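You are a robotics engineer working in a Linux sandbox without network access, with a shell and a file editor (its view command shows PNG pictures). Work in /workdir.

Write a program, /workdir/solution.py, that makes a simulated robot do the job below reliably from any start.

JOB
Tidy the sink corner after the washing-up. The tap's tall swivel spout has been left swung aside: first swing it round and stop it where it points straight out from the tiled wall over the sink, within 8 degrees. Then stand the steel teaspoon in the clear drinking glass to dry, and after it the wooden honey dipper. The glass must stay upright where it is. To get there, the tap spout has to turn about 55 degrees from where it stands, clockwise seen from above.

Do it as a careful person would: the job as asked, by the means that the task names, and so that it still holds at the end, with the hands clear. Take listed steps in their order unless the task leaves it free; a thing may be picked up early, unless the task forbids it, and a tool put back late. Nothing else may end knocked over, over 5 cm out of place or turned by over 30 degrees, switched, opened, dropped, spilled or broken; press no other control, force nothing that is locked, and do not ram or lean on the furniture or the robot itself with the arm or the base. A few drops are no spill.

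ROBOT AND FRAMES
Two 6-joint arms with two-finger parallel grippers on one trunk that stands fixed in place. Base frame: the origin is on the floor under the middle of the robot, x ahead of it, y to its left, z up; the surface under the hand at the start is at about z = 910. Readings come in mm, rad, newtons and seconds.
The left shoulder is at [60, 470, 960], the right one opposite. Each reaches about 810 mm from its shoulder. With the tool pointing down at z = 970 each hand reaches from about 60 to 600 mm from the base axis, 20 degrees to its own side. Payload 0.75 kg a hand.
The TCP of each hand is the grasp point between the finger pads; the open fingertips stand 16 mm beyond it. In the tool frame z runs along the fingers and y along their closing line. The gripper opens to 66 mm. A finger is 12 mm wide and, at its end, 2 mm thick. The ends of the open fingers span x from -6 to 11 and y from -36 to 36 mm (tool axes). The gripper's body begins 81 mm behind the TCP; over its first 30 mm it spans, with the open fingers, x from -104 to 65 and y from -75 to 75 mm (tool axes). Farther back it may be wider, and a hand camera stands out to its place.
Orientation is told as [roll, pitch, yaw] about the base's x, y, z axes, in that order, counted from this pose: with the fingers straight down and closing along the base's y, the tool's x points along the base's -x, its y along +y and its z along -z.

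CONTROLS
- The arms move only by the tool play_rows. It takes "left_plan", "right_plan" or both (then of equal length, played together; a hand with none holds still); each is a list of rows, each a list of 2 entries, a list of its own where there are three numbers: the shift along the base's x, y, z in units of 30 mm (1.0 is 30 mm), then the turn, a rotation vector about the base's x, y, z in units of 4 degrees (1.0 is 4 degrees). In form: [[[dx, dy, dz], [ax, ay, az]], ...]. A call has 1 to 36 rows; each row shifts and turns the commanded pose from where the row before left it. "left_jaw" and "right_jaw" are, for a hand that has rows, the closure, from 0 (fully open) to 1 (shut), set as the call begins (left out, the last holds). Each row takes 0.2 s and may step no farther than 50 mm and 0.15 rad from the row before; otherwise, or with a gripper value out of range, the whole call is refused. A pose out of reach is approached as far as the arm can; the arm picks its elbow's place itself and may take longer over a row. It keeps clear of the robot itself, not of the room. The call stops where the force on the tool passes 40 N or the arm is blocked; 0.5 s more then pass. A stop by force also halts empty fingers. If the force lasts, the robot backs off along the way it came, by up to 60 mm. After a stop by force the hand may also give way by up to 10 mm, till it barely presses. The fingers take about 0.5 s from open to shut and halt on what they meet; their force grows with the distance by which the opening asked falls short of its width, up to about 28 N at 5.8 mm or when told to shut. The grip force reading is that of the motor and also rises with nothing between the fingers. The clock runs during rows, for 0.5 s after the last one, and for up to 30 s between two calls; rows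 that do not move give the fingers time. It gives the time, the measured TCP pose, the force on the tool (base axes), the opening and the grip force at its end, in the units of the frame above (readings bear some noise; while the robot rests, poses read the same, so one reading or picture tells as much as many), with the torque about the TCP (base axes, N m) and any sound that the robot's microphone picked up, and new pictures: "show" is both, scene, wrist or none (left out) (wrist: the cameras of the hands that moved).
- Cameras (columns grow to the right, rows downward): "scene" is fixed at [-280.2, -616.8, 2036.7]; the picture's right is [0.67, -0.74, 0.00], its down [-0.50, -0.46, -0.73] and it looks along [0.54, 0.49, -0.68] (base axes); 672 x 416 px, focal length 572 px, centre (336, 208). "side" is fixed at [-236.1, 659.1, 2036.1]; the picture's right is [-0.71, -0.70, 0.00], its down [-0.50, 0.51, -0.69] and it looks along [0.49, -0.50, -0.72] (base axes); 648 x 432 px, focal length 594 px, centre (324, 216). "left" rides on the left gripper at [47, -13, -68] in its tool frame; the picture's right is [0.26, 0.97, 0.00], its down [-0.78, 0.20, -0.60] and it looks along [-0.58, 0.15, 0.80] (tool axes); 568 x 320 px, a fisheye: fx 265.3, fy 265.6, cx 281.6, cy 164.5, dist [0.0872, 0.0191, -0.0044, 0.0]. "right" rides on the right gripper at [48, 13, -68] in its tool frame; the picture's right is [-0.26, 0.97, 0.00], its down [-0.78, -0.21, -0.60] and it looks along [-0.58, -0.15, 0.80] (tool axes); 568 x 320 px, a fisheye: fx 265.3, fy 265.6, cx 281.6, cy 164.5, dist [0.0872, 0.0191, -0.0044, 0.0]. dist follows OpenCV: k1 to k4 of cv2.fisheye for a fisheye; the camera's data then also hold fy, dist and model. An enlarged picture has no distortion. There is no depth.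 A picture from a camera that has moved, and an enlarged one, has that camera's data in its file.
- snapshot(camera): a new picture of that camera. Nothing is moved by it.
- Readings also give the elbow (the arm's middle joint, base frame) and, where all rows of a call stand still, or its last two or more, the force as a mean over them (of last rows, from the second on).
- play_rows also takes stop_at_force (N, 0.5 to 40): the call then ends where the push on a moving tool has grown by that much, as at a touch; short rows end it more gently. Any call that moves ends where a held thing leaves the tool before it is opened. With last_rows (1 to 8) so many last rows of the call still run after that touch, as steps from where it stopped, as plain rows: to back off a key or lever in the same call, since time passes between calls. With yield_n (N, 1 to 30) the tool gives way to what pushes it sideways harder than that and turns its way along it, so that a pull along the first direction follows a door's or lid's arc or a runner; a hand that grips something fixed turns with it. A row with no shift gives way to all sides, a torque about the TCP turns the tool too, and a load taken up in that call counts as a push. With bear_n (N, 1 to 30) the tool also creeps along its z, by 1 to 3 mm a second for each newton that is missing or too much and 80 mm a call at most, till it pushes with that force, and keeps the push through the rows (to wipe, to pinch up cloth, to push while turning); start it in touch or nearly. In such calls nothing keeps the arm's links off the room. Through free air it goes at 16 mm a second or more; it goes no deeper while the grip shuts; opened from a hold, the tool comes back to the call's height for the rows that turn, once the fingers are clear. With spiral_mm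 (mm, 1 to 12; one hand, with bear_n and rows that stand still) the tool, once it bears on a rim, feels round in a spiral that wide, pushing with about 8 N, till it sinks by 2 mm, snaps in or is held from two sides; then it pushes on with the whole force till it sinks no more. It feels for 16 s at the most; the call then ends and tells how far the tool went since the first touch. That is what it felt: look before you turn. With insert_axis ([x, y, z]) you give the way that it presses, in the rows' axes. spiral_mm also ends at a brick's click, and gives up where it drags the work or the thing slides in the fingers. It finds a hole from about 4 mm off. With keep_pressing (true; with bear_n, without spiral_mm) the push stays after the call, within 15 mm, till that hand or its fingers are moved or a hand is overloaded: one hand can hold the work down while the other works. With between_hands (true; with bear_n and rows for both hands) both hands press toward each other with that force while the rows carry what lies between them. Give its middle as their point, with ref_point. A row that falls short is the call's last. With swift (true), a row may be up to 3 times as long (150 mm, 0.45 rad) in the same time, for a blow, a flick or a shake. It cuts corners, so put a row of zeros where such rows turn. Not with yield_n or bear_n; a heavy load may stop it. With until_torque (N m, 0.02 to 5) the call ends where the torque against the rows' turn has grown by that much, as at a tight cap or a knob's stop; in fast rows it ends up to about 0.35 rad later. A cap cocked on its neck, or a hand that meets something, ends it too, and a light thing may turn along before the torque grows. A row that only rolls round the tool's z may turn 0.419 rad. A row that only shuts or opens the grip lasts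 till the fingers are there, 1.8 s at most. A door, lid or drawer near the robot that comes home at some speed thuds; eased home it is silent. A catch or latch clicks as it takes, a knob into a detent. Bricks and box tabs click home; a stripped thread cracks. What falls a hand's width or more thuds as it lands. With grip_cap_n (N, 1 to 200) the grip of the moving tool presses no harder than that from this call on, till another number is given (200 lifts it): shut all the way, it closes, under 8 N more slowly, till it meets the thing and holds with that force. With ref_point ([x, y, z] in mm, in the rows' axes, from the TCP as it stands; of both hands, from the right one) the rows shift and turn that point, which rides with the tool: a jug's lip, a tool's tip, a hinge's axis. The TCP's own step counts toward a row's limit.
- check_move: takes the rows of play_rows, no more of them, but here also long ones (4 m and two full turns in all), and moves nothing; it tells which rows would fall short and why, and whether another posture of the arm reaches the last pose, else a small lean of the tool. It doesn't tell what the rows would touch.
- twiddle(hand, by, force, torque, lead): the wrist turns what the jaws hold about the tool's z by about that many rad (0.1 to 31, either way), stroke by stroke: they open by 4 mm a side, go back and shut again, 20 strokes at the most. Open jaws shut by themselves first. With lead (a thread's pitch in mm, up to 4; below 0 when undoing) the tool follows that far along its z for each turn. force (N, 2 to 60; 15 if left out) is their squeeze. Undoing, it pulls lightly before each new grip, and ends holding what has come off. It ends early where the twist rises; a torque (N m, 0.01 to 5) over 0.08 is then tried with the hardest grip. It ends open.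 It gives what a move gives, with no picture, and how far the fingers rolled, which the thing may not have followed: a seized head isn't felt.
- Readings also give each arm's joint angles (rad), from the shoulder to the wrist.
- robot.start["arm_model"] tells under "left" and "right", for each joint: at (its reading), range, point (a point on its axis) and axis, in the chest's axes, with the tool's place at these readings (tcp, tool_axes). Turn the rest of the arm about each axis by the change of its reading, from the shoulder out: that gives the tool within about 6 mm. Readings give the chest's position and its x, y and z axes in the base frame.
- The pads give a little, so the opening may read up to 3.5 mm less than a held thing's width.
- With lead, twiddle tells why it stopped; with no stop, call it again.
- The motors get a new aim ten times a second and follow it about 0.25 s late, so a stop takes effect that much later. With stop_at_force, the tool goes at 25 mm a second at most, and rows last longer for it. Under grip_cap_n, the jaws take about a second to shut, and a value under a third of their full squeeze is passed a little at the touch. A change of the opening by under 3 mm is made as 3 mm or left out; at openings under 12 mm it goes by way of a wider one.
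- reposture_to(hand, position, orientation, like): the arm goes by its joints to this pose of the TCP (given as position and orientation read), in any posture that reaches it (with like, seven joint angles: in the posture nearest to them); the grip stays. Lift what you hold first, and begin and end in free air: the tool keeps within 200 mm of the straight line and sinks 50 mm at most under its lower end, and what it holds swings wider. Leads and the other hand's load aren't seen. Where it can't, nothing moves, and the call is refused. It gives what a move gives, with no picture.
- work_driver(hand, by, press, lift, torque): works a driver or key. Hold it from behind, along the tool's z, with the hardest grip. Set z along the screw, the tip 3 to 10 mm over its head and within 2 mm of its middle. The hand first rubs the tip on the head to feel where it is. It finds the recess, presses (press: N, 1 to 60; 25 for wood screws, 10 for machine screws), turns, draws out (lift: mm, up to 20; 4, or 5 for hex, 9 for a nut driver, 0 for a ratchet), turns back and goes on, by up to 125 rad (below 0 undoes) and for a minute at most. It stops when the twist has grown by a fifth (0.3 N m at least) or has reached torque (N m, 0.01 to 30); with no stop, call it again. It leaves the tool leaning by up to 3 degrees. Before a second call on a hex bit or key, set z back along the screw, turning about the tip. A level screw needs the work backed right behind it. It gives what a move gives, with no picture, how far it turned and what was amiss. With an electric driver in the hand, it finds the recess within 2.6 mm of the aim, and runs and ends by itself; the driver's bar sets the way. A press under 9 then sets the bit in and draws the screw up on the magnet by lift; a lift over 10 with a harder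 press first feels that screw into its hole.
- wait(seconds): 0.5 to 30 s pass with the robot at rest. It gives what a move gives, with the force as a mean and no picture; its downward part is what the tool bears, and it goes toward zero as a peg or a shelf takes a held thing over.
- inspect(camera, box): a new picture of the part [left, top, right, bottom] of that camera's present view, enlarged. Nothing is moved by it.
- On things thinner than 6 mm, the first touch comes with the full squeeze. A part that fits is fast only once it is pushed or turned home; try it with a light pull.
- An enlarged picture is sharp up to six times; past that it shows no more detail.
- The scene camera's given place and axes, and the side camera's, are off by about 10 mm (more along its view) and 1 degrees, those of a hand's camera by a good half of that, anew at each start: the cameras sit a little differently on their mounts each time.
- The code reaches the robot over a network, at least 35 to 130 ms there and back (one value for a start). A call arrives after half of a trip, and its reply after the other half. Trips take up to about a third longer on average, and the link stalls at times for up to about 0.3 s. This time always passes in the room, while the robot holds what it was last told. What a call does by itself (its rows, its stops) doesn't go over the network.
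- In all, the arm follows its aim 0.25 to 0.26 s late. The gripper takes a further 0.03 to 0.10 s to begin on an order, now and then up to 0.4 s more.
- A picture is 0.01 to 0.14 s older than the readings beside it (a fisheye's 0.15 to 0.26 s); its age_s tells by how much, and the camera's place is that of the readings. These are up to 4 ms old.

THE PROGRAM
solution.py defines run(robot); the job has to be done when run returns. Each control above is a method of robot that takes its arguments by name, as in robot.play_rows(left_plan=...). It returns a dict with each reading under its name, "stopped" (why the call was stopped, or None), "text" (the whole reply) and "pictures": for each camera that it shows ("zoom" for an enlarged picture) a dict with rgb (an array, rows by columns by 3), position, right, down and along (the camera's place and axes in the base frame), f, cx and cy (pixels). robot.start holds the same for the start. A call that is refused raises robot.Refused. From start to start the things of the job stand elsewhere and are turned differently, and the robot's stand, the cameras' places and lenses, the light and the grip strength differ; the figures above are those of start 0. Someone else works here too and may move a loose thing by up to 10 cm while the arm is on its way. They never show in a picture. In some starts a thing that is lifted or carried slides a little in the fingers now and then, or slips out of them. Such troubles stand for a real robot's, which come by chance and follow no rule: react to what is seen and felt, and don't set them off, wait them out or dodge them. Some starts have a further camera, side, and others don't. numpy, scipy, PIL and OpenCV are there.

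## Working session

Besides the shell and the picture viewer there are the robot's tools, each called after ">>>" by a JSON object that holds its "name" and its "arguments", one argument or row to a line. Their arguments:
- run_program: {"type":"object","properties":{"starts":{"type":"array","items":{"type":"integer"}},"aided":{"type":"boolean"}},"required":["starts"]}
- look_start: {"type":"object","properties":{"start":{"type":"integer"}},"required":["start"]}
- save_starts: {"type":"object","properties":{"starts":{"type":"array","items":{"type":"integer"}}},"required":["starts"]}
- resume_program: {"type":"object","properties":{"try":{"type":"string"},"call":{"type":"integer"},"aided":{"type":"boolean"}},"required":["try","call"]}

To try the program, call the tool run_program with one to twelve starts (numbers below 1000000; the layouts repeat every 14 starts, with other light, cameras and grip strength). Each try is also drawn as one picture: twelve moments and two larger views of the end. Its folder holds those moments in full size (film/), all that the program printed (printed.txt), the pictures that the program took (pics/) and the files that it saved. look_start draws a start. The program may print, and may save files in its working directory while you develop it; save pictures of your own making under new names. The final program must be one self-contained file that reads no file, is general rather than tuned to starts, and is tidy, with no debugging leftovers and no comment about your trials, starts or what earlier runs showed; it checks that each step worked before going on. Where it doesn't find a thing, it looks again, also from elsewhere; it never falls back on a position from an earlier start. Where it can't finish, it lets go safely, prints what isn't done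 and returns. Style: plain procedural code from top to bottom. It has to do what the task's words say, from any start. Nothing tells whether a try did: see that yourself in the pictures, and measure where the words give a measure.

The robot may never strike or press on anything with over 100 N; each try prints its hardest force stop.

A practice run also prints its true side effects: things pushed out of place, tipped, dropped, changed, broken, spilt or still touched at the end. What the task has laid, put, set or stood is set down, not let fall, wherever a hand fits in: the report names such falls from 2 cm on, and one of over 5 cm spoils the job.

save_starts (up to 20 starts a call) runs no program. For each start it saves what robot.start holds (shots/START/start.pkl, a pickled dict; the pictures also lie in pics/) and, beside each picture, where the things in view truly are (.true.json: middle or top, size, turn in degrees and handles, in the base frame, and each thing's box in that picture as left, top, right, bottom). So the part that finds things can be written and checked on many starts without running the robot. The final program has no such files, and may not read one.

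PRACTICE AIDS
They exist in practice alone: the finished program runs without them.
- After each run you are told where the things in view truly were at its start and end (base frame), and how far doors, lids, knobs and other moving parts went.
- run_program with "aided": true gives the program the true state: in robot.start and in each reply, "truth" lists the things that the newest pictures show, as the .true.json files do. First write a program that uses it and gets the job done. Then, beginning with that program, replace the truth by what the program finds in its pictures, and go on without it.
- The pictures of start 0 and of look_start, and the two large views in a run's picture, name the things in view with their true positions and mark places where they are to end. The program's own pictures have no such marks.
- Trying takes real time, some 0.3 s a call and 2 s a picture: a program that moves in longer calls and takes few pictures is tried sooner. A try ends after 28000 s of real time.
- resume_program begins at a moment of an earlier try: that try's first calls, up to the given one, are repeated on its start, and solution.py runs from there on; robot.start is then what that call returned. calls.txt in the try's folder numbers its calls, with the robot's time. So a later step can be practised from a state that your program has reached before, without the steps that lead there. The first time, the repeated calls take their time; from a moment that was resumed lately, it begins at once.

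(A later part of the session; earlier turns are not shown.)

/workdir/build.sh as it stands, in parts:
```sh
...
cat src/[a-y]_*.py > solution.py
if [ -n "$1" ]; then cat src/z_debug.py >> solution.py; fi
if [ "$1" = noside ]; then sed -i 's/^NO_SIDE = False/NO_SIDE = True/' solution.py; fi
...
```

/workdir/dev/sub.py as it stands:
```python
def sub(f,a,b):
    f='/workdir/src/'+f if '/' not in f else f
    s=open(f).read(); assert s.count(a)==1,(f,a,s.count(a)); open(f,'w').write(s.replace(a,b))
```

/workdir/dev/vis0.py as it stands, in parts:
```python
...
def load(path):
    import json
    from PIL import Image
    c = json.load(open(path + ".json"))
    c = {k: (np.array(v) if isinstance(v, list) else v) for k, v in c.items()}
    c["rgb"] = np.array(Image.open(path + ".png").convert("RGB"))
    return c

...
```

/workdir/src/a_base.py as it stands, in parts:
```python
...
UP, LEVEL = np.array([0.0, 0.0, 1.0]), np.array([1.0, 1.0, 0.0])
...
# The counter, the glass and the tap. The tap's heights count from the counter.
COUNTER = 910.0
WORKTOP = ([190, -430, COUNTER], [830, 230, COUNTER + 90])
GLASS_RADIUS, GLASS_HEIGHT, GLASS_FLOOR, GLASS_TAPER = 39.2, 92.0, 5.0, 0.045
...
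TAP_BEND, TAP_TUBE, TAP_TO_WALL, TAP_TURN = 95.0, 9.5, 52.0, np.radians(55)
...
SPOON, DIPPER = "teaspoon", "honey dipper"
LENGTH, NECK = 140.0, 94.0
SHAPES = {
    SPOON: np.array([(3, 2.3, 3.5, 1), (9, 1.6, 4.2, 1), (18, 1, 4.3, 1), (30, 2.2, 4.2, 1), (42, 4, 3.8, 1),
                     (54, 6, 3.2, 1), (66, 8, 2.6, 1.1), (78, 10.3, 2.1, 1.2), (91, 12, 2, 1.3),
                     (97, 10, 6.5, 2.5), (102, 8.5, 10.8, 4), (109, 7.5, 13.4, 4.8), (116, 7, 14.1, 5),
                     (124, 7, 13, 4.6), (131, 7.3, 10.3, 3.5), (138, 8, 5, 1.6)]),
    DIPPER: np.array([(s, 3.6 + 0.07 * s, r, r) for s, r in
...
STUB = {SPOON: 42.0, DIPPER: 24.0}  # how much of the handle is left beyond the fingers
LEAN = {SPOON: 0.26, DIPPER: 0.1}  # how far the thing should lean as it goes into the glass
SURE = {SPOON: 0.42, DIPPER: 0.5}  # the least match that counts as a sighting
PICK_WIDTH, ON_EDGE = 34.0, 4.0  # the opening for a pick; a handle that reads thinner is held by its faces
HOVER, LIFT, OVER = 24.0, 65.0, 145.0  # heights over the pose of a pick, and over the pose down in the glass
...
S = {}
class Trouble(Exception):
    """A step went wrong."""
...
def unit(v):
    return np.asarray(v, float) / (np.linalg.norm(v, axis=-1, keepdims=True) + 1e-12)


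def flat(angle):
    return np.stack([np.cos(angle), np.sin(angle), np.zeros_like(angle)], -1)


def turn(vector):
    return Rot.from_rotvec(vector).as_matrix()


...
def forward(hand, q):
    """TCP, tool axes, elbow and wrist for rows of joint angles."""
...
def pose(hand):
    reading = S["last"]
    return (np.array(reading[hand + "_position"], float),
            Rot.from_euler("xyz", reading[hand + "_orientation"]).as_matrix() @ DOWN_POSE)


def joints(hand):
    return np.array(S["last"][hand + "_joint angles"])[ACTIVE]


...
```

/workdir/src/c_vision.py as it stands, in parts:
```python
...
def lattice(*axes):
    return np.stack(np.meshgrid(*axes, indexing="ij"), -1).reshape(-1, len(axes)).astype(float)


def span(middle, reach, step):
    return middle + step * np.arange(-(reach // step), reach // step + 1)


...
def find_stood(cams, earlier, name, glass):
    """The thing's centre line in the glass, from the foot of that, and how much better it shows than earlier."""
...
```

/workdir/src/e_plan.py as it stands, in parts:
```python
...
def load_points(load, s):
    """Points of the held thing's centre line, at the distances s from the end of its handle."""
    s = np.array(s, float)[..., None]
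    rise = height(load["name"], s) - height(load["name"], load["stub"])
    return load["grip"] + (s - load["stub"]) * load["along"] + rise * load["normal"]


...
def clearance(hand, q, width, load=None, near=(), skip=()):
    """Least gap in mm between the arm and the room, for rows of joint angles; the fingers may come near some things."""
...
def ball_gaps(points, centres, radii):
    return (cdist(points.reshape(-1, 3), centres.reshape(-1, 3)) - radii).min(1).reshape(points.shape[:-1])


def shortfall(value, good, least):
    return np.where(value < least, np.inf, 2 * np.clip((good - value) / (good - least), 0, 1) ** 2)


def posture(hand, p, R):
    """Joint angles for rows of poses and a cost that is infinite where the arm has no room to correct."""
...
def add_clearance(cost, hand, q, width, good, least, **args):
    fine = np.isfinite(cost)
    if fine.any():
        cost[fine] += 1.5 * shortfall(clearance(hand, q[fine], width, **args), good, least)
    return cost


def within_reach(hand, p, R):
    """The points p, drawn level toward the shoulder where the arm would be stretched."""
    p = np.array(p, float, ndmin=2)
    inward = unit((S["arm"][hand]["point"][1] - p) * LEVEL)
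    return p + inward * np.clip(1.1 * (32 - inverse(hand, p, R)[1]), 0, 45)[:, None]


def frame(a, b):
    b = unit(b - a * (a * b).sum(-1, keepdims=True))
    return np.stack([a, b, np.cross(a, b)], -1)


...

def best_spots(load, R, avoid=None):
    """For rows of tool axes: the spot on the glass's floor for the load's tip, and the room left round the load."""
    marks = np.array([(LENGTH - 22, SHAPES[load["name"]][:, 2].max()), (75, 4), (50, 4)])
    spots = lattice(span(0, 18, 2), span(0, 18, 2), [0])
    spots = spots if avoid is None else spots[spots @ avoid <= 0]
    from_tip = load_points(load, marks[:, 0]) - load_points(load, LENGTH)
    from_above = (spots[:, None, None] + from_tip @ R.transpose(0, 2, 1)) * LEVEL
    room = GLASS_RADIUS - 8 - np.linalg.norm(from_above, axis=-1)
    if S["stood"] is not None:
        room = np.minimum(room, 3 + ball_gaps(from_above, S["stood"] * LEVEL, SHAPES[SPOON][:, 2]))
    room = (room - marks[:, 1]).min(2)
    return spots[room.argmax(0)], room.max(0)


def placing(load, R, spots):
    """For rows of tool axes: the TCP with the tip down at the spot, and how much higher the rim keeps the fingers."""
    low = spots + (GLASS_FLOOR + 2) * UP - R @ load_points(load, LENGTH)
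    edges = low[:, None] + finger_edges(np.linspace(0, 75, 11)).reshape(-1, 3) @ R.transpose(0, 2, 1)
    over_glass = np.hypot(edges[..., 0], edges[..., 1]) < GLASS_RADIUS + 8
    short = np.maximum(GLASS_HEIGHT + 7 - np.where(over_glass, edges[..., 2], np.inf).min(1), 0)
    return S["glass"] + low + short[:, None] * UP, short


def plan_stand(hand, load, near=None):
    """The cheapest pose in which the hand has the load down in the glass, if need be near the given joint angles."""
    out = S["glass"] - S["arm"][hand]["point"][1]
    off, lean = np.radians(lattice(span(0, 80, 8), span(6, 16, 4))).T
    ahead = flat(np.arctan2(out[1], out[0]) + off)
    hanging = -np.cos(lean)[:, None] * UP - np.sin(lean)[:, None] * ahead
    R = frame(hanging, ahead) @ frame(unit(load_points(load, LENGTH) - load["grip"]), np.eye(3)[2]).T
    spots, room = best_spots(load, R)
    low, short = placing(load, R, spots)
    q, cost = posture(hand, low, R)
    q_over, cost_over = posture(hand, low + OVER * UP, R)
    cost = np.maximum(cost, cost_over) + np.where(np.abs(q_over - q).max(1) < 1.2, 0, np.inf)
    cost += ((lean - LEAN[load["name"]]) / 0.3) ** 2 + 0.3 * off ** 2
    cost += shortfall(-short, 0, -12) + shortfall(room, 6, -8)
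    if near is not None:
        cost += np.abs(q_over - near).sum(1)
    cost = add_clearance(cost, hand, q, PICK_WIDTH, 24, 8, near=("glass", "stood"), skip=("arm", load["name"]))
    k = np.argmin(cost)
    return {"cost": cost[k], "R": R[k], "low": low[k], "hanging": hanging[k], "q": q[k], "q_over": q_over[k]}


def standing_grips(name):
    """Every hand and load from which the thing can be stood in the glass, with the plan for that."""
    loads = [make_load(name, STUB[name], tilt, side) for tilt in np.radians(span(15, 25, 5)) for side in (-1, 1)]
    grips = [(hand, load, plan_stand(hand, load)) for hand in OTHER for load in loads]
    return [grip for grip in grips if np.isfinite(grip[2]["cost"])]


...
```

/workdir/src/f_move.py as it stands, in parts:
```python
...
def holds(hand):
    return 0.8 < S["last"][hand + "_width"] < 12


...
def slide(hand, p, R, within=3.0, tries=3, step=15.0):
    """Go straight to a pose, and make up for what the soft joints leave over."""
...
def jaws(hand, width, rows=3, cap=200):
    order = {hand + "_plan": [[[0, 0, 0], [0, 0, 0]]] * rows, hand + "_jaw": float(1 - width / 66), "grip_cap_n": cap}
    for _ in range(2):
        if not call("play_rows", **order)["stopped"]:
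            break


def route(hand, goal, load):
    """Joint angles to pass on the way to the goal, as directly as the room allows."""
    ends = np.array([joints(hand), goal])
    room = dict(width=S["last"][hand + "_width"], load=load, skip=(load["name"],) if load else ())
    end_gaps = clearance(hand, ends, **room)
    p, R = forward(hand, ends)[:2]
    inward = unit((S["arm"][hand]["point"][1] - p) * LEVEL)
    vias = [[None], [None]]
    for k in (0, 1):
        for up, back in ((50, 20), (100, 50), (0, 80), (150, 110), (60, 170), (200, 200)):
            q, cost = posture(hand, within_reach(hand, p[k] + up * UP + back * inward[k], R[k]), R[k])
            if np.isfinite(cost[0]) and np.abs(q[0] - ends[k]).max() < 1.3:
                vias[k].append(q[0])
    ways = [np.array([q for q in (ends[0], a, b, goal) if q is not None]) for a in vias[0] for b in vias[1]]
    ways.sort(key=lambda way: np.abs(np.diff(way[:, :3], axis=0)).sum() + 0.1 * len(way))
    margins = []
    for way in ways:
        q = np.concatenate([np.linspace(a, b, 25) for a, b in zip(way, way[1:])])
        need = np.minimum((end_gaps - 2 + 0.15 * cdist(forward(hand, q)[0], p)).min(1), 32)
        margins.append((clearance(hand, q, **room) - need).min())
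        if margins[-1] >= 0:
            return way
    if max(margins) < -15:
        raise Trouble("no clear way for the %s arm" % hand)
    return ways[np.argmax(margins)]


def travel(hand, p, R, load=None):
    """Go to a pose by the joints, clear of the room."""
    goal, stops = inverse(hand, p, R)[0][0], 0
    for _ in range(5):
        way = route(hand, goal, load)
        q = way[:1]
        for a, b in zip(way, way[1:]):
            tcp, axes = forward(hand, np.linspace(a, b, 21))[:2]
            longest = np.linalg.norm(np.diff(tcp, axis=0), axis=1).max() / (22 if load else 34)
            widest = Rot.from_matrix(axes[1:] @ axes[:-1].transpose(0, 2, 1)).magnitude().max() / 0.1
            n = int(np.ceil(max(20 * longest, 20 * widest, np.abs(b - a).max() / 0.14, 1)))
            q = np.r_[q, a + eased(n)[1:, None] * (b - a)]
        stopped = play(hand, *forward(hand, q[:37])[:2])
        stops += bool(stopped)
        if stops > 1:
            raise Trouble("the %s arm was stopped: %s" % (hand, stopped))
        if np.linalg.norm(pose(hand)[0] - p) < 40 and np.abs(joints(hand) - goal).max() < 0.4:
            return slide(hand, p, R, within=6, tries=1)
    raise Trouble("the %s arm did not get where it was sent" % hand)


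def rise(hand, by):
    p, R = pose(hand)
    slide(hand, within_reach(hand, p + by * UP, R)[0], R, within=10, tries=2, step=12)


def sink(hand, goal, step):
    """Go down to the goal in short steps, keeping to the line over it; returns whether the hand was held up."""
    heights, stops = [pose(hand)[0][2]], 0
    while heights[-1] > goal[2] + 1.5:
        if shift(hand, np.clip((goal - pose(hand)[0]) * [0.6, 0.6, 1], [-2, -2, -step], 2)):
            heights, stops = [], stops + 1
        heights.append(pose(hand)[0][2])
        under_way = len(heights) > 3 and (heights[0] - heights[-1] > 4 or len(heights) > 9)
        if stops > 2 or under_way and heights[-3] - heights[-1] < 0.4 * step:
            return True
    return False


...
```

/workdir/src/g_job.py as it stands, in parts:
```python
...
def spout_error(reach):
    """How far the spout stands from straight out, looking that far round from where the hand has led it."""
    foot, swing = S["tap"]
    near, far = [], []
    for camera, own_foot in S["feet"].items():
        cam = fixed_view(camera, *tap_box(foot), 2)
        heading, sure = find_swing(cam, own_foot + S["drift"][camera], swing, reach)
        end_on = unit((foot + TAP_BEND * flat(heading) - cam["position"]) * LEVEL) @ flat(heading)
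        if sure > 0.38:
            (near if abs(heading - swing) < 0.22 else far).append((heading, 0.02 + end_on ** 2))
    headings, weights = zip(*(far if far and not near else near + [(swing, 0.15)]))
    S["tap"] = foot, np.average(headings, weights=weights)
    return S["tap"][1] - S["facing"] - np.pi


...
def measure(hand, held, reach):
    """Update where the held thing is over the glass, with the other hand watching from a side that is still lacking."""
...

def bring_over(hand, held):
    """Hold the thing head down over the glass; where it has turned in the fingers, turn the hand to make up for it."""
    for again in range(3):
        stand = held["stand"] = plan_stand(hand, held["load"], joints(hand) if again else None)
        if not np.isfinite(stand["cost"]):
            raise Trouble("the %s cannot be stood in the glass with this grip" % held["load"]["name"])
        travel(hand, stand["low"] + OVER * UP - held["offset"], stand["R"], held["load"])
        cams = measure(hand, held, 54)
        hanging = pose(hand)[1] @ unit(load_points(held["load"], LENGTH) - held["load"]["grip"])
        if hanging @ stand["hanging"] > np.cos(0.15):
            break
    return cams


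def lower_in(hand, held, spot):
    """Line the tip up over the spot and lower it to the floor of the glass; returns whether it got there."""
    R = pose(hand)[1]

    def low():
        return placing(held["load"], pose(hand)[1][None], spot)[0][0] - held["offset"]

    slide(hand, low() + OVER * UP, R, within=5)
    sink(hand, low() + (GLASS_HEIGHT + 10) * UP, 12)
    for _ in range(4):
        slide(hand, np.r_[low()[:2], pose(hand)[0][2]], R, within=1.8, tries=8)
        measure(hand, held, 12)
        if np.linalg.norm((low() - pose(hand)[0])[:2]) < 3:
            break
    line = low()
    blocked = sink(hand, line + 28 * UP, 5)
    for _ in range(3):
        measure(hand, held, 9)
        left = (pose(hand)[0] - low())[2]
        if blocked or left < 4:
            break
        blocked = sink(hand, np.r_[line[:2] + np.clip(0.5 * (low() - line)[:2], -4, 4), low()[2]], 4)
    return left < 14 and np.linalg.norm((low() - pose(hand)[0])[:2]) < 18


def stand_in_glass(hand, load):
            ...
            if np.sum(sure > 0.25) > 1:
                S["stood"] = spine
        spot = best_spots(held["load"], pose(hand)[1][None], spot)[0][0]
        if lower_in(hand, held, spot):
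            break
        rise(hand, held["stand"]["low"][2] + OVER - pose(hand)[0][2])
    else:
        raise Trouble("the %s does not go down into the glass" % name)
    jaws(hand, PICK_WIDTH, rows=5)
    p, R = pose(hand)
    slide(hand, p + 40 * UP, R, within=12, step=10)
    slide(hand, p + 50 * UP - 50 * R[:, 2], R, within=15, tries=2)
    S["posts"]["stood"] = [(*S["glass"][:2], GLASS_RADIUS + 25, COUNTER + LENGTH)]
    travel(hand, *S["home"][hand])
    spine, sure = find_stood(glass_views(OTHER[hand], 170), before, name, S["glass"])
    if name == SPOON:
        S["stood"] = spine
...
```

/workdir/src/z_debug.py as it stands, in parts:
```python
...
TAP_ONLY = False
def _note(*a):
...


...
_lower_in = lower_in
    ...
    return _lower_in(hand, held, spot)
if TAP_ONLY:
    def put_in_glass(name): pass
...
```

View /workdir/pics/m.png

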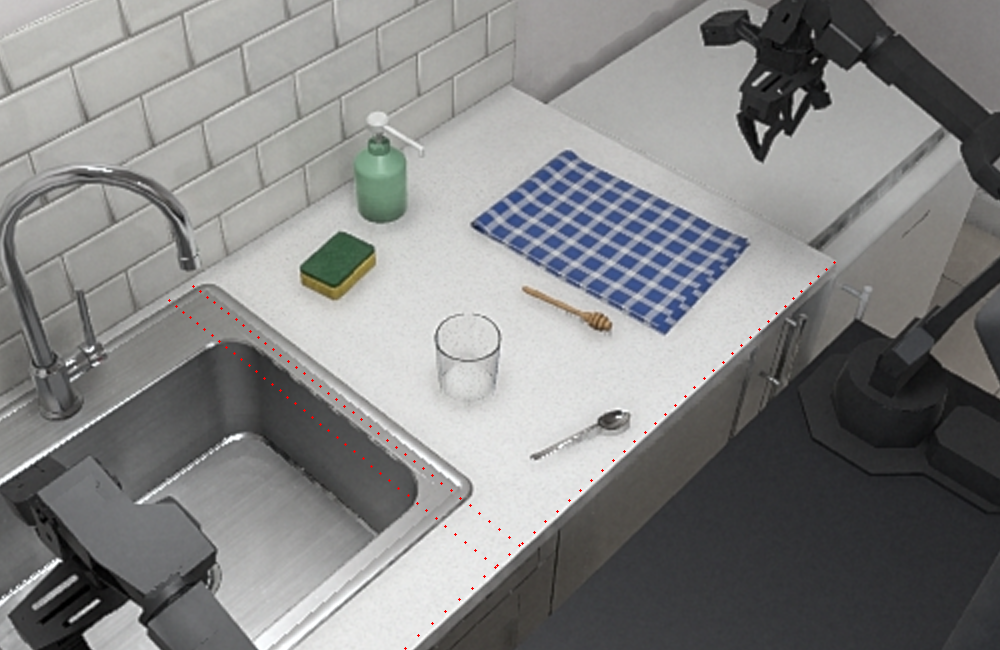

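```bash
cd /workdir && cp -r src src_bak_017 && python - <<'EOF'
exec(open('dev/sub.py').read())
b='a_base.py'; e='e_plan.py'; m='f_move.py'; g='g_job.py'
sub(b,'''COUNTER = 910.0
''','''COUNTER, COUNTER_DEPTH, SINK_HALF_WIDTH = 910.0, 610.0, 245.0
''')
sub(b,'''LEAN = {SPOON: 0.26, DIPPER: 0.1}  # how far the thing should lean as it goes into the glass
''','')
s=open('src/'+e).read()
a=s.index('def best_spots'); z=s.index('def placing')
s=s[:a]+'''def best_spots(name, hanging, avoid):
    """For rows of directions in which a thing hangs: the spot in the glass for its tip, and the room it has there.

    It has to lean toward the wall that is nearest: let go, it then rests on the rim there and does not fall across.
    """
    from_tip, radii, walls = np.array([(22, SHAPES[name][:, 2].max(), 31), (65, 4, 34), (90, 4, 37)]).T
    spots = lattice(span(0, 18, 1.5), span(0, 18, 1.5), [0])
    spots = spots[spots @ avoid <= 0]
    from_above = spots[:, None, None] - from_tip[:, None] * hanging[:, None] * LEVEL
    room = walls - np.linalg.norm(from_above, axis=-1)
    if S["stood"] is not None:
        room = np.minimum(room, 3 + ball_gaps(from_above, S["stood"] * LEVEL, SHAPES[SPOON][:, 2]))
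    outward = spots @ unit(-hanging * LEVEL).T
    fall = np.sqrt(33 ** 2 - (spots ** 2).sum(1, keepdims=True) + outward ** 2) - outward
    room = np.minimum((room - radii).min(2), 28 - fall)
    return spots[room.argmax(0)], room.max(0)


'''+s[z:]
a=s.index('def plan_stand'); z=s.index('def standing_grips')
s=s[:a]+'''def hanging_way(load):
    return unit(load_points(load, LENGTH) - load["grip"])


def plan_stand(hand, load, near=None, avoid=np.zeros(3)):
    """The cheapest pose with the load down in the glass, if need be near given joint angles and away from one side."""
    toward, lean = lattice(np.radians(np.arange(0, 360, 20)), [0.16, 0.24]).T
    hanging = -np.cos(lean)[:, None] * UP - np.sin(lean)[:, None] * flat(toward)
    spots, room = best_spots(load["name"], hanging, avoid)
    out = S["glass"] - S["arm"][hand]["point"][1]
    off, k = lattice(np.radians(span(0, 80, 8)), np.arange(len(lean))).T
    heading, k = np.arctan2(out[1], out[0]) + off, k.astype(int)
    R = frame(hanging[k], flat(heading)) @ frame(hanging_way(load), np.eye(3)[2]).T
    low, short = placing(load, R, spots[k])
    q, cost = posture(hand, low, R)
    q_over, cost_over = posture(hand, low + OVER * UP, R)
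    cost = np.maximum(cost, cost_over) + np.where(np.abs(q_over - q).max(1) < 1.2, 0, np.inf)
    cost += 0.3 * off ** 2 + shortfall(-short, 0, -12) + 2 * shortfall(room[k], 5, -9)
    cost += 0.4 * (1 - np.cos(toward[k] - heading)) * (load["name"] == SPOON)
    if near is not None:
        cost += np.abs(q_over - near).sum(1)
    cost = add_clearance(cost, hand, q, PICK_WIDTH, 24, 8, near=("glass", "stood"), skip=("arm", load["name"]))
    best = np.argmin(cost)
    return {"cost": cost[best], "R": R[best], "low": low[best], "q": q[best], "q_over": q_over[best],
            "hanging": hanging[k[best]], "spot": spots[k[best]]}


'''+s[z:]
open('src/'+e,'w').write(s)

s=open('src/'+m).read()
a=s.index('def route'); z=s.index('def travel')
s=s[:a]+'''def exposure(hand, ways, load):
    """For each way, how long it has the load near the counter's edge or the sink, where it could not be picked up."""
    q = ways[:, :-1] + np.linspace(0, 1, 7)[:, None, None, None] * np.diff(ways, axis=1)
    p, R = forward(hand, q.reshape(-1, 6))[:2]
    middle = (p + R @ load_points(load, 90) - S["tap"][0]).reshape(*q.shape[:-1], 3)
    inside = np.minimum(middle @ flat(S["facing"]) + COUNTER_DEPTH - TAP_TO_WALL,
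                        np.abs(middle @ flat(S["facing"] + np.pi / 2)) - SINK_HALF_WIDTH)
    risk = (np.maximum(90 + 0.3 * middle[..., 2] - inside, 0) / 50) ** 2
    rows = np.maximum(np.linalg.norm(np.diff(middle, axis=0), axis=-1) / 22, np.abs(np.diff(q, axis=0)).max(-1) / 0.14)
    return 0.05 * (rows * (risk[1:] + risk[:-1])).sum((0, 2))


def route(hand, goal, load):
    """Joint angles to pass on the way to the goal, as directly as the room allows and with a load over the counter."""
    ends = np.array([joints(hand), goal])
    room = dict(width=S["last"][hand + "_width"], load=load, skip=(load["name"],) if load else ())
    end_gaps = clearance(hand, ends, **room)
    p, R = forward(hand, ends)[:2]
    vias = []
    for k in (0, 1):
        inward = unit((S["arm"][hand]["point"][1] - p[k]) * LEVEL)
        by = np.array([(50, 20), (100, 50), (0, 80), (150, 110), (60, 170), (200, 200)]) @ [UP, inward]
        if load:
            by = np.r_[by, lattice([0, 60, 120], [-70, 0, 70], [0, 50, 110])]
        axes = np.tile(R[k], (len(by), 1, 1))
        q, cost = posture(hand, within_reach(hand, p[k] + by, axes), axes)
        vias.append([ends[k], *q[np.isfinite(cost) & (np.abs(q - ends[k]).max(1) < 1.3)]])
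    ways = np.array([[ends[0], a, b, goal] for a in vias[0] for b in vias[1]])
    legs = np.abs(np.diff(ways[..., :3], axis=1)).sum(2)
    ways = ways[np.argsort((legs + 0.1 * (legs > 0)).sum(1) + (exposure(hand, ways, load) if load else 0))]
    margins = []
    for way in ways:
        q = np.concatenate([np.linspace(a, b, 25) for a, b in zip(way, way[1:])])
        need = np.minimum((end_gaps - 2 + 0.15 * cdist(forward(hand, q)[0], p)).min(1), 32)
        margins.append((clearance(hand, q, **room) - need).min())
        if margins[-1] >= 0:
            break
    if max(margins) < -15:
        raise Trouble("no clear way for the %s arm" % hand)
    way = ways[np.argmax(margins)]
    return way[np.r_[True, np.diff(way, axis=0).any(1)]]


'''+s[z:]
open('src/'+m,'w').write(s)
sub(m,'''    heights, stops = [pose(hand)[0][2]], 0
''','''    heights, stops, width = [pose(hand)[0][2]], 0, S["last"][hand + "_width"]
''')
sub(m,'''        if stops > 2 or under_way and heights[-3] - heights[-1] < 0.4 * step:
''','''        twisted = holds(hand) and abs(S["last"][hand + "_width"] - width) > 1.2
        if stops > 2 or twisted or under_way and heights[-3] - heights[-1] < 0.4 * step:
''')
sub(g,'''        if sure > 0.38:
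            (near if abs(heading - swing) < 0.22 else far).append((heading, 0.02 + end_on ** 2))''','''        expected = abs(heading - swing) < 0.22
        if sure > (0.27 if expected else 0.38):
            (near if expected else far).append((heading, 0.02 + end_on ** 2))''')
s=open('src/'+g).read()
a=s.index('def bring_over'); z=s.index('    jaws(hand, PICK_WIDTH, rows=5)')
s=s[:a]+'''def lean_error(hand, held):
    """The turn of the hand that makes the thing hang as planned."""
    return np.cross(pose(hand)[1] @ hanging_way(held["load"]), held["stand"]["hanging"])


def bring_over(hand, held, avoid):
    """Hold the thing head down over the glass, planning anew with what is seen there; returns the pictures."""
    cams = []
    for again in range(4):
        stand = held["stand"] = plan_stand(hand, held["load"], joints(hand) if again else None, avoid)
        if not np.isfinite(stand["cost"]):
            raise Trouble("the %s cannot be stood in the glass with this grip" % held["load"]["name"])
        if again == 3 or again and np.linalg.norm(lean_error(hand, held)) < 0.17:
            break
        travel(hand, stand["low"] + OVER * UP - held["offset"], stand["R"], held["load"])
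        cams = measure(hand, held, 54)
        if held["load"]["name"] == DIPPER:
            spine, sure = find_stood(cams, S["empty"], SPOON, S["glass"])
            if np.sum(sure > 0.25) > 1:
                S["stood"] = spine
    return {cam["name"]: cam for cam in cams}


def lower_in(hand, held):
    """Line the tip up over its spot and lower it to the floor of the glass; returns whether it got there."""
    def low(R=None):
        R = pose(hand)[1] if R is None else R
        return placing(held["load"], R[None], held["stand"]["spot"])[0][0] - held["offset"]

    R = turn(lean_error(hand, held)) @ pose(hand)[1]
    slide(hand, low(R) + OVER * UP, R, within=5)
    sink(hand, low() + (GLASS_HEIGHT + 10) * UP, 12)
    for _ in range(4):
        R = turn(lean_error(hand, held)) @ pose(hand)[1]
        slide(hand, np.r_[low(R)[:2], pose(hand)[0][2]], R, within=1.8, tries=8)
        measure(hand, held, 12)
        if np.linalg.norm((low() - pose(hand)[0])[:2]) < 3 and np.linalg.norm(lean_error(hand, held)) < 0.07:
            break
    line = low()
    blocked = sink(hand, line + 28 * UP, 5)
    for _ in range(3):
        measure(hand, held, 9)
        left = (pose(hand)[0] - low())[2]
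        if blocked or left < 6:
            break
        blocked = sink(hand, np.r_[line[:2] + np.clip(0.5 * (low() - line)[:2], -4, 4), low()[2]], 4)
    return left < 14 and np.linalg.norm((low() - pose(hand)[0])[:2]) < 18


def stand_in_glass(hand, load):
    """Stand the held thing in the glass, by sight; returns whether it is seen there after the hand has left."""
    name, avoid = load["name"], np.zeros(3)
    held = {"load": load, "offset": np.zeros(3), "watched": False}
    for _ in range(3):
        before = bring_over(hand, held, avoid)
        if name == SPOON:
            S["empty"] = {camera: cam for camera, cam in before.items() if camera in S["drift"]}
        if lower_in(hand, held):
            break
        avoid = held["stand"]["spot"]
        rise(hand, held["stand"]["low"][2] + OVER - pose(hand)[0][2])
    else:
        raise Trouble("the %s does not go down into the glass" % name)
'''+s[z:]
open('src/'+g,'w').write(s)
s=open('src/z_debug.py').read()
a=s.index('def lower_in'); z=s.index('if TAP_ONLY:')
s=s[:a]+'''def lower_in(hand, held):
    st = held["stand"]; h = st["hanging"]
    _note("SPOT", st["spot"], "lean %.0f@%.0f" % (np.degrees(np.arccos(-h[2])), np.degrees(np.arctan2(-h[1], -h[0]))), "err %.0f" % np.degrees(np.linalg.norm(lean_error(hand, held))), "pitch %.0f" % np.degrees(-np.arcsin(pose(hand)[1][2, 2])), "short", placing(held["load"], st["R"][None], st["spot"])[1], "room", best_spots(held["load"]["name"], h[None], np.zeros(3))[1], "cost", st["cost"])
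    return _lower_in(hand, held)
'''+s[z:]
open('src/z_debug.py','w').write(s)
EOF
./build.sh; awk 'length>120 {print FILENAME":"FNR": "$0}' src/[a-y]*.py; cat dev/t_plan2.py; sed -n 13,40p dev/t_plan3.py
```

```text
1408 solution.py
exec(open('/workdir/dev/lib.py').read())
class Rb: pass
def world(y0,g):
    rb=Rb(); rb.start=tools.start(0); setup(rb)
    S.update(wall=830.,tap=(np.array([778,y0,910.]),np.pi),glass=g,posts={'glass':[(g[0],g[1],40,1002)],'by':[(768,y0-540,58,1080)]+[(708+a,y0-400+b,18,945) for a in(-18,18) for b in(-35,0,35)]})
    global find_bare
    def find_bare(cam,thing):
        def f(P):
            x,y=P[...,0],P[...,1]
            towel=np.hypot(np.maximum(np.maximum(313-x,x-661),0),np.maximum(y-(y0-600),0))
            sink=np.hypot(np.maximum(315-x,0),np.maximum(y0-275-y,0))
            return np.min([x-225,670-x,towel,sink],0)
        return f
def thing_at(n,c,h):
    th=dict(name=n,heading=h,point=np.r_[c[:2],910]+(STUB[n]-70)*flat(h),cam=None)
    S['posts'][n]=[(x,y,14,934) for x,y,z in lying_spine(th)[::3]]
    return th
def stand_spoon(ahead):
    a=unit(np.cos(0.63)*UP+np.sin(0.63)*ahead); tip=S['glass']+6*UP-30*ahead
    S['stood']=tip+(140-SHAPES[SPOON][:,:1])*a
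    S['posts']['stood']=[(x,y,5,z) for x,y,z in S['stood'] if z>1000]
    del S['posts'][SPOON]
def trial(y0,g,cs,hs,cd,hd,verbose=True):
    world(y0,np.r_[g[:2],910]); ths=[thing_at(SPOON,cs,hs),thing_at(DIPPER,cd,hd)]; out=[]
    for th in ths:
        t0=time.time(); n=th['name']; txt=''; kind=''
        for k in range(3):
            try: pl=plan_pick(th)
            except Trouble as e: txt+=' NONE'; kind+='X'; pl=None; break
            l=pl['load']; txt+=f" [{pl['hand'][0]} c{pl['cost']:.1f} t{np.degrees(l['tilt']):.0f} s{np.sign(l['along'][0]):.0f} st{l['stub']:.0f} r{np.degrees(pl['roll']):.0f}"
            if pl['lay'] is None: kind+='d'; break
            kind+='R' if pl['roll'] else 'r'
            txt+=f" lay {(pl['lay'][0]-th['point'])[:2]} {np.degrees(wrap(pl['lay'][1]-th['heading'])):.0f}]"
            th=thing_at(n,pl['lay'][0]-(STUB[n]-70)*flat(pl['lay'][1]),pl['lay'][1])
        ahead=flat(0.)
        if pl is not None:
            st=plan_stand(pl['hand'],pl['load']); z=st['R'][:,2]; ahead=unit(z*[1,1,0])
            txt+=f" stand c{st['cost']:.1f} hd{np.degrees(np.arctan2(z[1],z[0])):.0f} pitch{np.degrees(-np.arcsin(z[2])):.0f} tip{st['tip'].round()}]"
            last=dict(S['last']); q=np.zeros(7); q[ACTIVE]=st['q_over']; S['last']=dict(last,**{pl['hand']+'_joint angles':q})
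            try: plan_watch(OTHER[pl['hand']],st,[])
            except Trouble: txt+=' NOWATCH'; kind+='W'
            S['last']=last
        if n==SPOON: stand_spoon(ahead)
        if verbose: print('   ',n[:3],txt,round(time.time()-t0,1))
        out.append(kind)
    return out
if __name__=='__main__':
  for s in range(14):
    T=tools.truth(s); print(s)
    trial(T['tap spout']['pivot'][1],T['tumbler']['centre'],T[SPOON]['centre'],np.radians(T[SPOON]['yaw']),T[DIPPER]['centre'],np.radians(T[DIPPER]['yaw']))
    out=trial(y0,g,cs,hs,cd,hd,False); C['s'+out[0]]+=1; C['d'+out[1]]+=1
    if any(c in ''.join(out) for c in 'XW') or max(map(len,out))>2: print(out,y0,g.round(),cs.round(),round(np.degrees(hs)),cd.round(),round(np.degrees(hd)),flush=True)
print(C)
```

```bash
cd /workdir && ls && cat build.sh && wc -l src/*.py && cat src/a_base.py
```

```text
build.sh
dev
pics
runs
shots
solution.py
src
src_bak_016
src_bak_017
start0
tools.py
#!/bin/sh
# build.sh [debug|noside]
cd /workdir
cat src/[a-y]_*.py > solution.py
if [ -n "$1" ]; then cat src/z_debug.py >> solution.py; fi
if [ "$1" = noside ]; then sed -i 's/^NO_SIDE = False/NO_SIDE = True/' solution.py; fi
if [ "$1" = tap ]; then sed -i 's/^TAP_ONLY = False/TAP_ONLY = True/' solution.py; fi
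python -c "import solution" && wc -l solution.py
rm -rf __pycache__
  155 src/a_base.py
  380 src/c_vision.py
   52 src/d_views.py
  258 src/e_plan.py
  149 src/f_move.py
  414 src/g_job.py
  115 src/z_debug.py
 1523 total
"""Swing the tap's spout straight out, then stand the teaspoon and the honey dipper in the glass.

Things are found by fitting their outlines to the pictures: roughly with the fixed cameras, then closely with the
hands' cameras. While one hand lowers a thing into the glass, the other one watches. Lengths are in mm, angles in rad.
"""
import cv2
import numpy as np
from scipy.spatial.distance import cdist
from scipy.spatial.transform import Rotation as Rot

UP, LEVEL = np.array([0.0, 0.0, 1.0]), np.array([1.0, 1.0, 0.0])

# The robot. A hand has six working joints; vectors of the hand are in the tool's frame.
OTHER = {"left": "right", "right": "left"}
ACTIVE = [0, 1, 3, 4, 5, 6]
DOWN_POSE = np.diag([-1.0, 1.0, -1.0])
FINGER_END, FINGER_HALF = 16.0, 5.3
HAND_CAMERA, BETWEEN_FINGERS = np.array([47.0, 0, -68.0]), np.array([-np.sin(0.47), 0, np.cos(0.47)])

# The counter, the glass and the tap. The tap's heights count from the counter.
COUNTER, COUNTER_DEPTH, SINK_HALF_WIDTH = 910.0, 610.0, 245.0
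WORKTOP = ([190, -430, COUNTER], [830, 230, COUNTER + 90])
GLASS_RADIUS, GLASS_HEIGHT, GLASS_FLOOR, GLASS_TAPER = 39.2, 92.0, 5.0, 0.045
TAP_FOOT, TAP_MOUTH, TAP_GRIP, TAP_SHOULDER = 95.0, 205.0, 236.0, 248.0
TAP_BEND, TAP_TUBE, TAP_TO_WALL, TAP_TURN = 95.0, 9.5, 52.0, np.radians(55)

# The two things, lying: distance from the end of the handle, height over the counter, half width, half thickness.
SPOON, DIPPER = "teaspoon", "honey dipper"
LENGTH, NECK = 140.0, 94.0
SHAPES = {
    SPOON: np.array([(3, 2.3, 3.5, 1), (9, 1.6, 4.2, 1), (18, 1, 4.3, 1), (30, 2.2, 4.2, 1), (42, 4, 3.8, 1),
                     (54, 6, 3.2, 1), (66, 8, 2.6, 1.1), (78, 10.3, 2.1, 1.2), (91, 12, 2, 1.3),
                     (97, 10, 6.5, 2.5), (102, 8.5, 10.8, 4), (109, 7.5, 13.4, 4.8), (116, 7, 14.1, 5),
                     (124, 7, 13, 4.6), (131, 7.3, 10.3, 3.5), (138, 8, 5, 1.6)]),
    DIPPER: np.array([(s, 3.6 + 0.07 * s, r, r) for s, r in
                      ((3, 3), (9, 4), (18, 4.1), (30, 4.1), (42, 4), (54, 3.9), (66, 3.8), (78, 3.7), (91, 3.6),
                       (98, 5.2), (104.5, 7.3), (111.5, 11), (119, 12), (126.5, 11), (134.5, 7.3), (138.5, 4))])}

# Places at a lying thing (along, across, height): where the counter is bare, a quick test, and the handle's end.
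HALO = np.array([(-5, 0, 2), (-9, 0, 2), (-13, 0, 2), (149, 0, 8)] +
                [(s, side * w, z) for side in (-1, 1) for s, w, z in
                 ((10, 15, 1), (40, 15, 3), (70, 15, 7), (85, 18, 9), (105, 25, 7), (128, 25, 7))], float)
PROBES = np.array([(25, 0, 3), (65, 0, 8), (116, 0, 9), (25, -15, 3), (25, 15, 3), (65, -15, 8), (65, 15, 8)], float)
CAP = np.array([(1.2, -2.5, 3), (0.2, -1, 3), (0.2, 1, 3), (1.2, 2.5, 3)])

STUB = {SPOON: 42.0, DIPPER: 24.0}  # how much of the handle is left beyond the fingers
SURE = {SPOON: 0.42, DIPPER: 0.5}  # the least match that counts as a sighting
PICK_WIDTH, ON_EDGE = 34.0, 4.0  # the opening for a pick; a handle that reads thinner is held by its faces
HOVER, LIFT, OVER = 24.0, 65.0, 145.0  # heights over the pose of a pick, and over the pose down in the glass
HANDY = 7.0  # a grip that costs more may be bettered by laying the thing elsewhere first
FULL = 30000  # what stands for 1 in a picture's layers

# What is known in this run.
S = {}


class Trouble(Exception):
    """A step went wrong."""


class Missing(Trouble):
    """A thing is nowhere to be seen."""


class Slipped(Trouble):
    """A thing has left the fingers."""


# ---------------------------------------------------------------- Geometry and the arms' joints

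def unit(v):
    return np.asarray(v, float) / (np.linalg.norm(v, axis=-1, keepdims=True) + 1e-12)


def flat(angle):
    return np.stack([np.cos(angle), np.sin(angle), np.zeros_like(angle)], -1)


def turn(vector):
    return Rot.from_rotvec(vector).as_matrix()


def wrap(angle):
    return (angle + np.pi) % (2 * np.pi) - np.pi


def tool_axes(heading, lean):
    """Tool axes with the fingers leaning from straight down toward the heading."""
    return turn(UP * heading) @ turn([0, -lean, 0]) @ DOWN_POSE


def read_arm(start, hand):
    model = start["arm_model"][hand]
    chest, axes = np.array(start["chest position"]), np.array(start["chest axes"]).T
    return {"at": np.array(model["at"])[ACTIVE], "range": np.array(model["range"])[ACTIVE],
            "point": np.array(model["point"])[ACTIVE] @ axes.T + chest,
            "axis": unit(np.array(model["axis"])[ACTIVE] @ axes.T),
            "tcp": axes @ model["tcp"] + chest,
            "tool": Rot.from_matrix(axes @ np.array(model["tool_axes"]).T).as_matrix()}


def forward(hand, q):
    """TCP, tool axes, elbow and wrist for rows of joint angles."""
    arm = S["arm"][hand]
    q = np.atleast_2d(q)
    R, t = np.tile(np.eye(3), (len(q), 1, 1)), np.zeros((len(q), 3))
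    points = []
    for k in range(6):
        points.append(R @ arm["point"][k] + t)
        R = R @ turn((q[:, k] - arm["at"][k])[:, None] * arm["axis"][k])
        t = points[k] - R @ arm["point"][k]
    return R @ arm["tcp"] + t, R @ arm["tool"], points[2], points[4]


def inverse(hand, p, R, flip=1):
    """Elbow-up joint angles for rows of poses, and the spare reach in mm."""
    arm = S["arm"][hand]
    p, R = np.atleast_2d(p), np.reshape(R, (-1, 3, 3))
    shoulder, elbow, wrist = arm["point"][[1, 2, 4]]
    upper, fore = elbow - shoulder, wrist - elbow
    a, b = np.linalg.norm(upper), np.linalg.norm(fore)
    w = p - R[:, :, 2] * np.linalg.norm(arm["tcp"] - wrist) - shoulder
    reach = np.linalg.norm(w, axis=1)
    yaw = np.arctan2(w[:, 1], w[:, 0])
    lift = np.arcsin(w[:, 2] / reach) + np.arccos(np.clip((a * a + reach ** 2 - b * b) / (2 * a * reach), -1, 1))
    bend = np.arccos(np.clip((reach ** 2 - a * a - b * b) / (2 * a * b), -1, 1))
    out = flat(np.arctan2(fore[1], fore[0]))
    lift0, slope0 = np.arctan2(upper[2], upper @ out), np.arctan2(fore[2], fore @ out)
    frame = turn(yaw[:, None] * UP) @ turn((bend - lift)[:, None] * [0, 1.0, 0])
    M = frame.transpose(0, 2, 1) @ R @ np.array([[0, 0, -1.0], [0, 1, 0], [1, 0, 0]])
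    pitch = flip * np.arccos(np.clip(M[:, 0, 0], -1, 1))
    roll = np.arctan2(flip * M[:, 1, 0], -flip * M[:, 2, 0])
    spin = np.arctan2(flip * M[:, 0, 1], flip * M[:, 0, 2])
    sign = np.sign([arm["axis"][0, 2], arm["axis"][3] @ fore, arm["axis"][5] @ arm["tool"][:, 2]])
    q = np.stack([sign[0] * yaw, arm["at"][1] + lift0 - lift, arm["at"][2] + bend - lift0 + slope0,
                  sign[1] * roll, pitch, sign[2] * spin], 1)
    return q, a + b - reach


def pose(hand):
    reading = S["last"]
    return (np.array(reading[hand + "_position"], float),
            Rot.from_euler("xyz", reading[hand + "_orientation"]).as_matrix() @ DOWN_POSE)


def joints(hand):
    return np.array(S["last"][hand + "_joint angles"])[ACTIVE]


def setup(robot):
    S.clear()
    S.update(robot=robot, last=robot.start, arm={hand: read_arm(robot.start, hand) for hand in OTHER},
             drift={camera: np.zeros(3) for camera in ("scene", "side") if camera in robot.start["pictures"]},
             facing=0.0, wall=np.inf, tap=None, glass=None, stood=None, empty={}, posts={}, taken={})
    S["home"] = {hand: pose(hand) for hand in OTHER}
```

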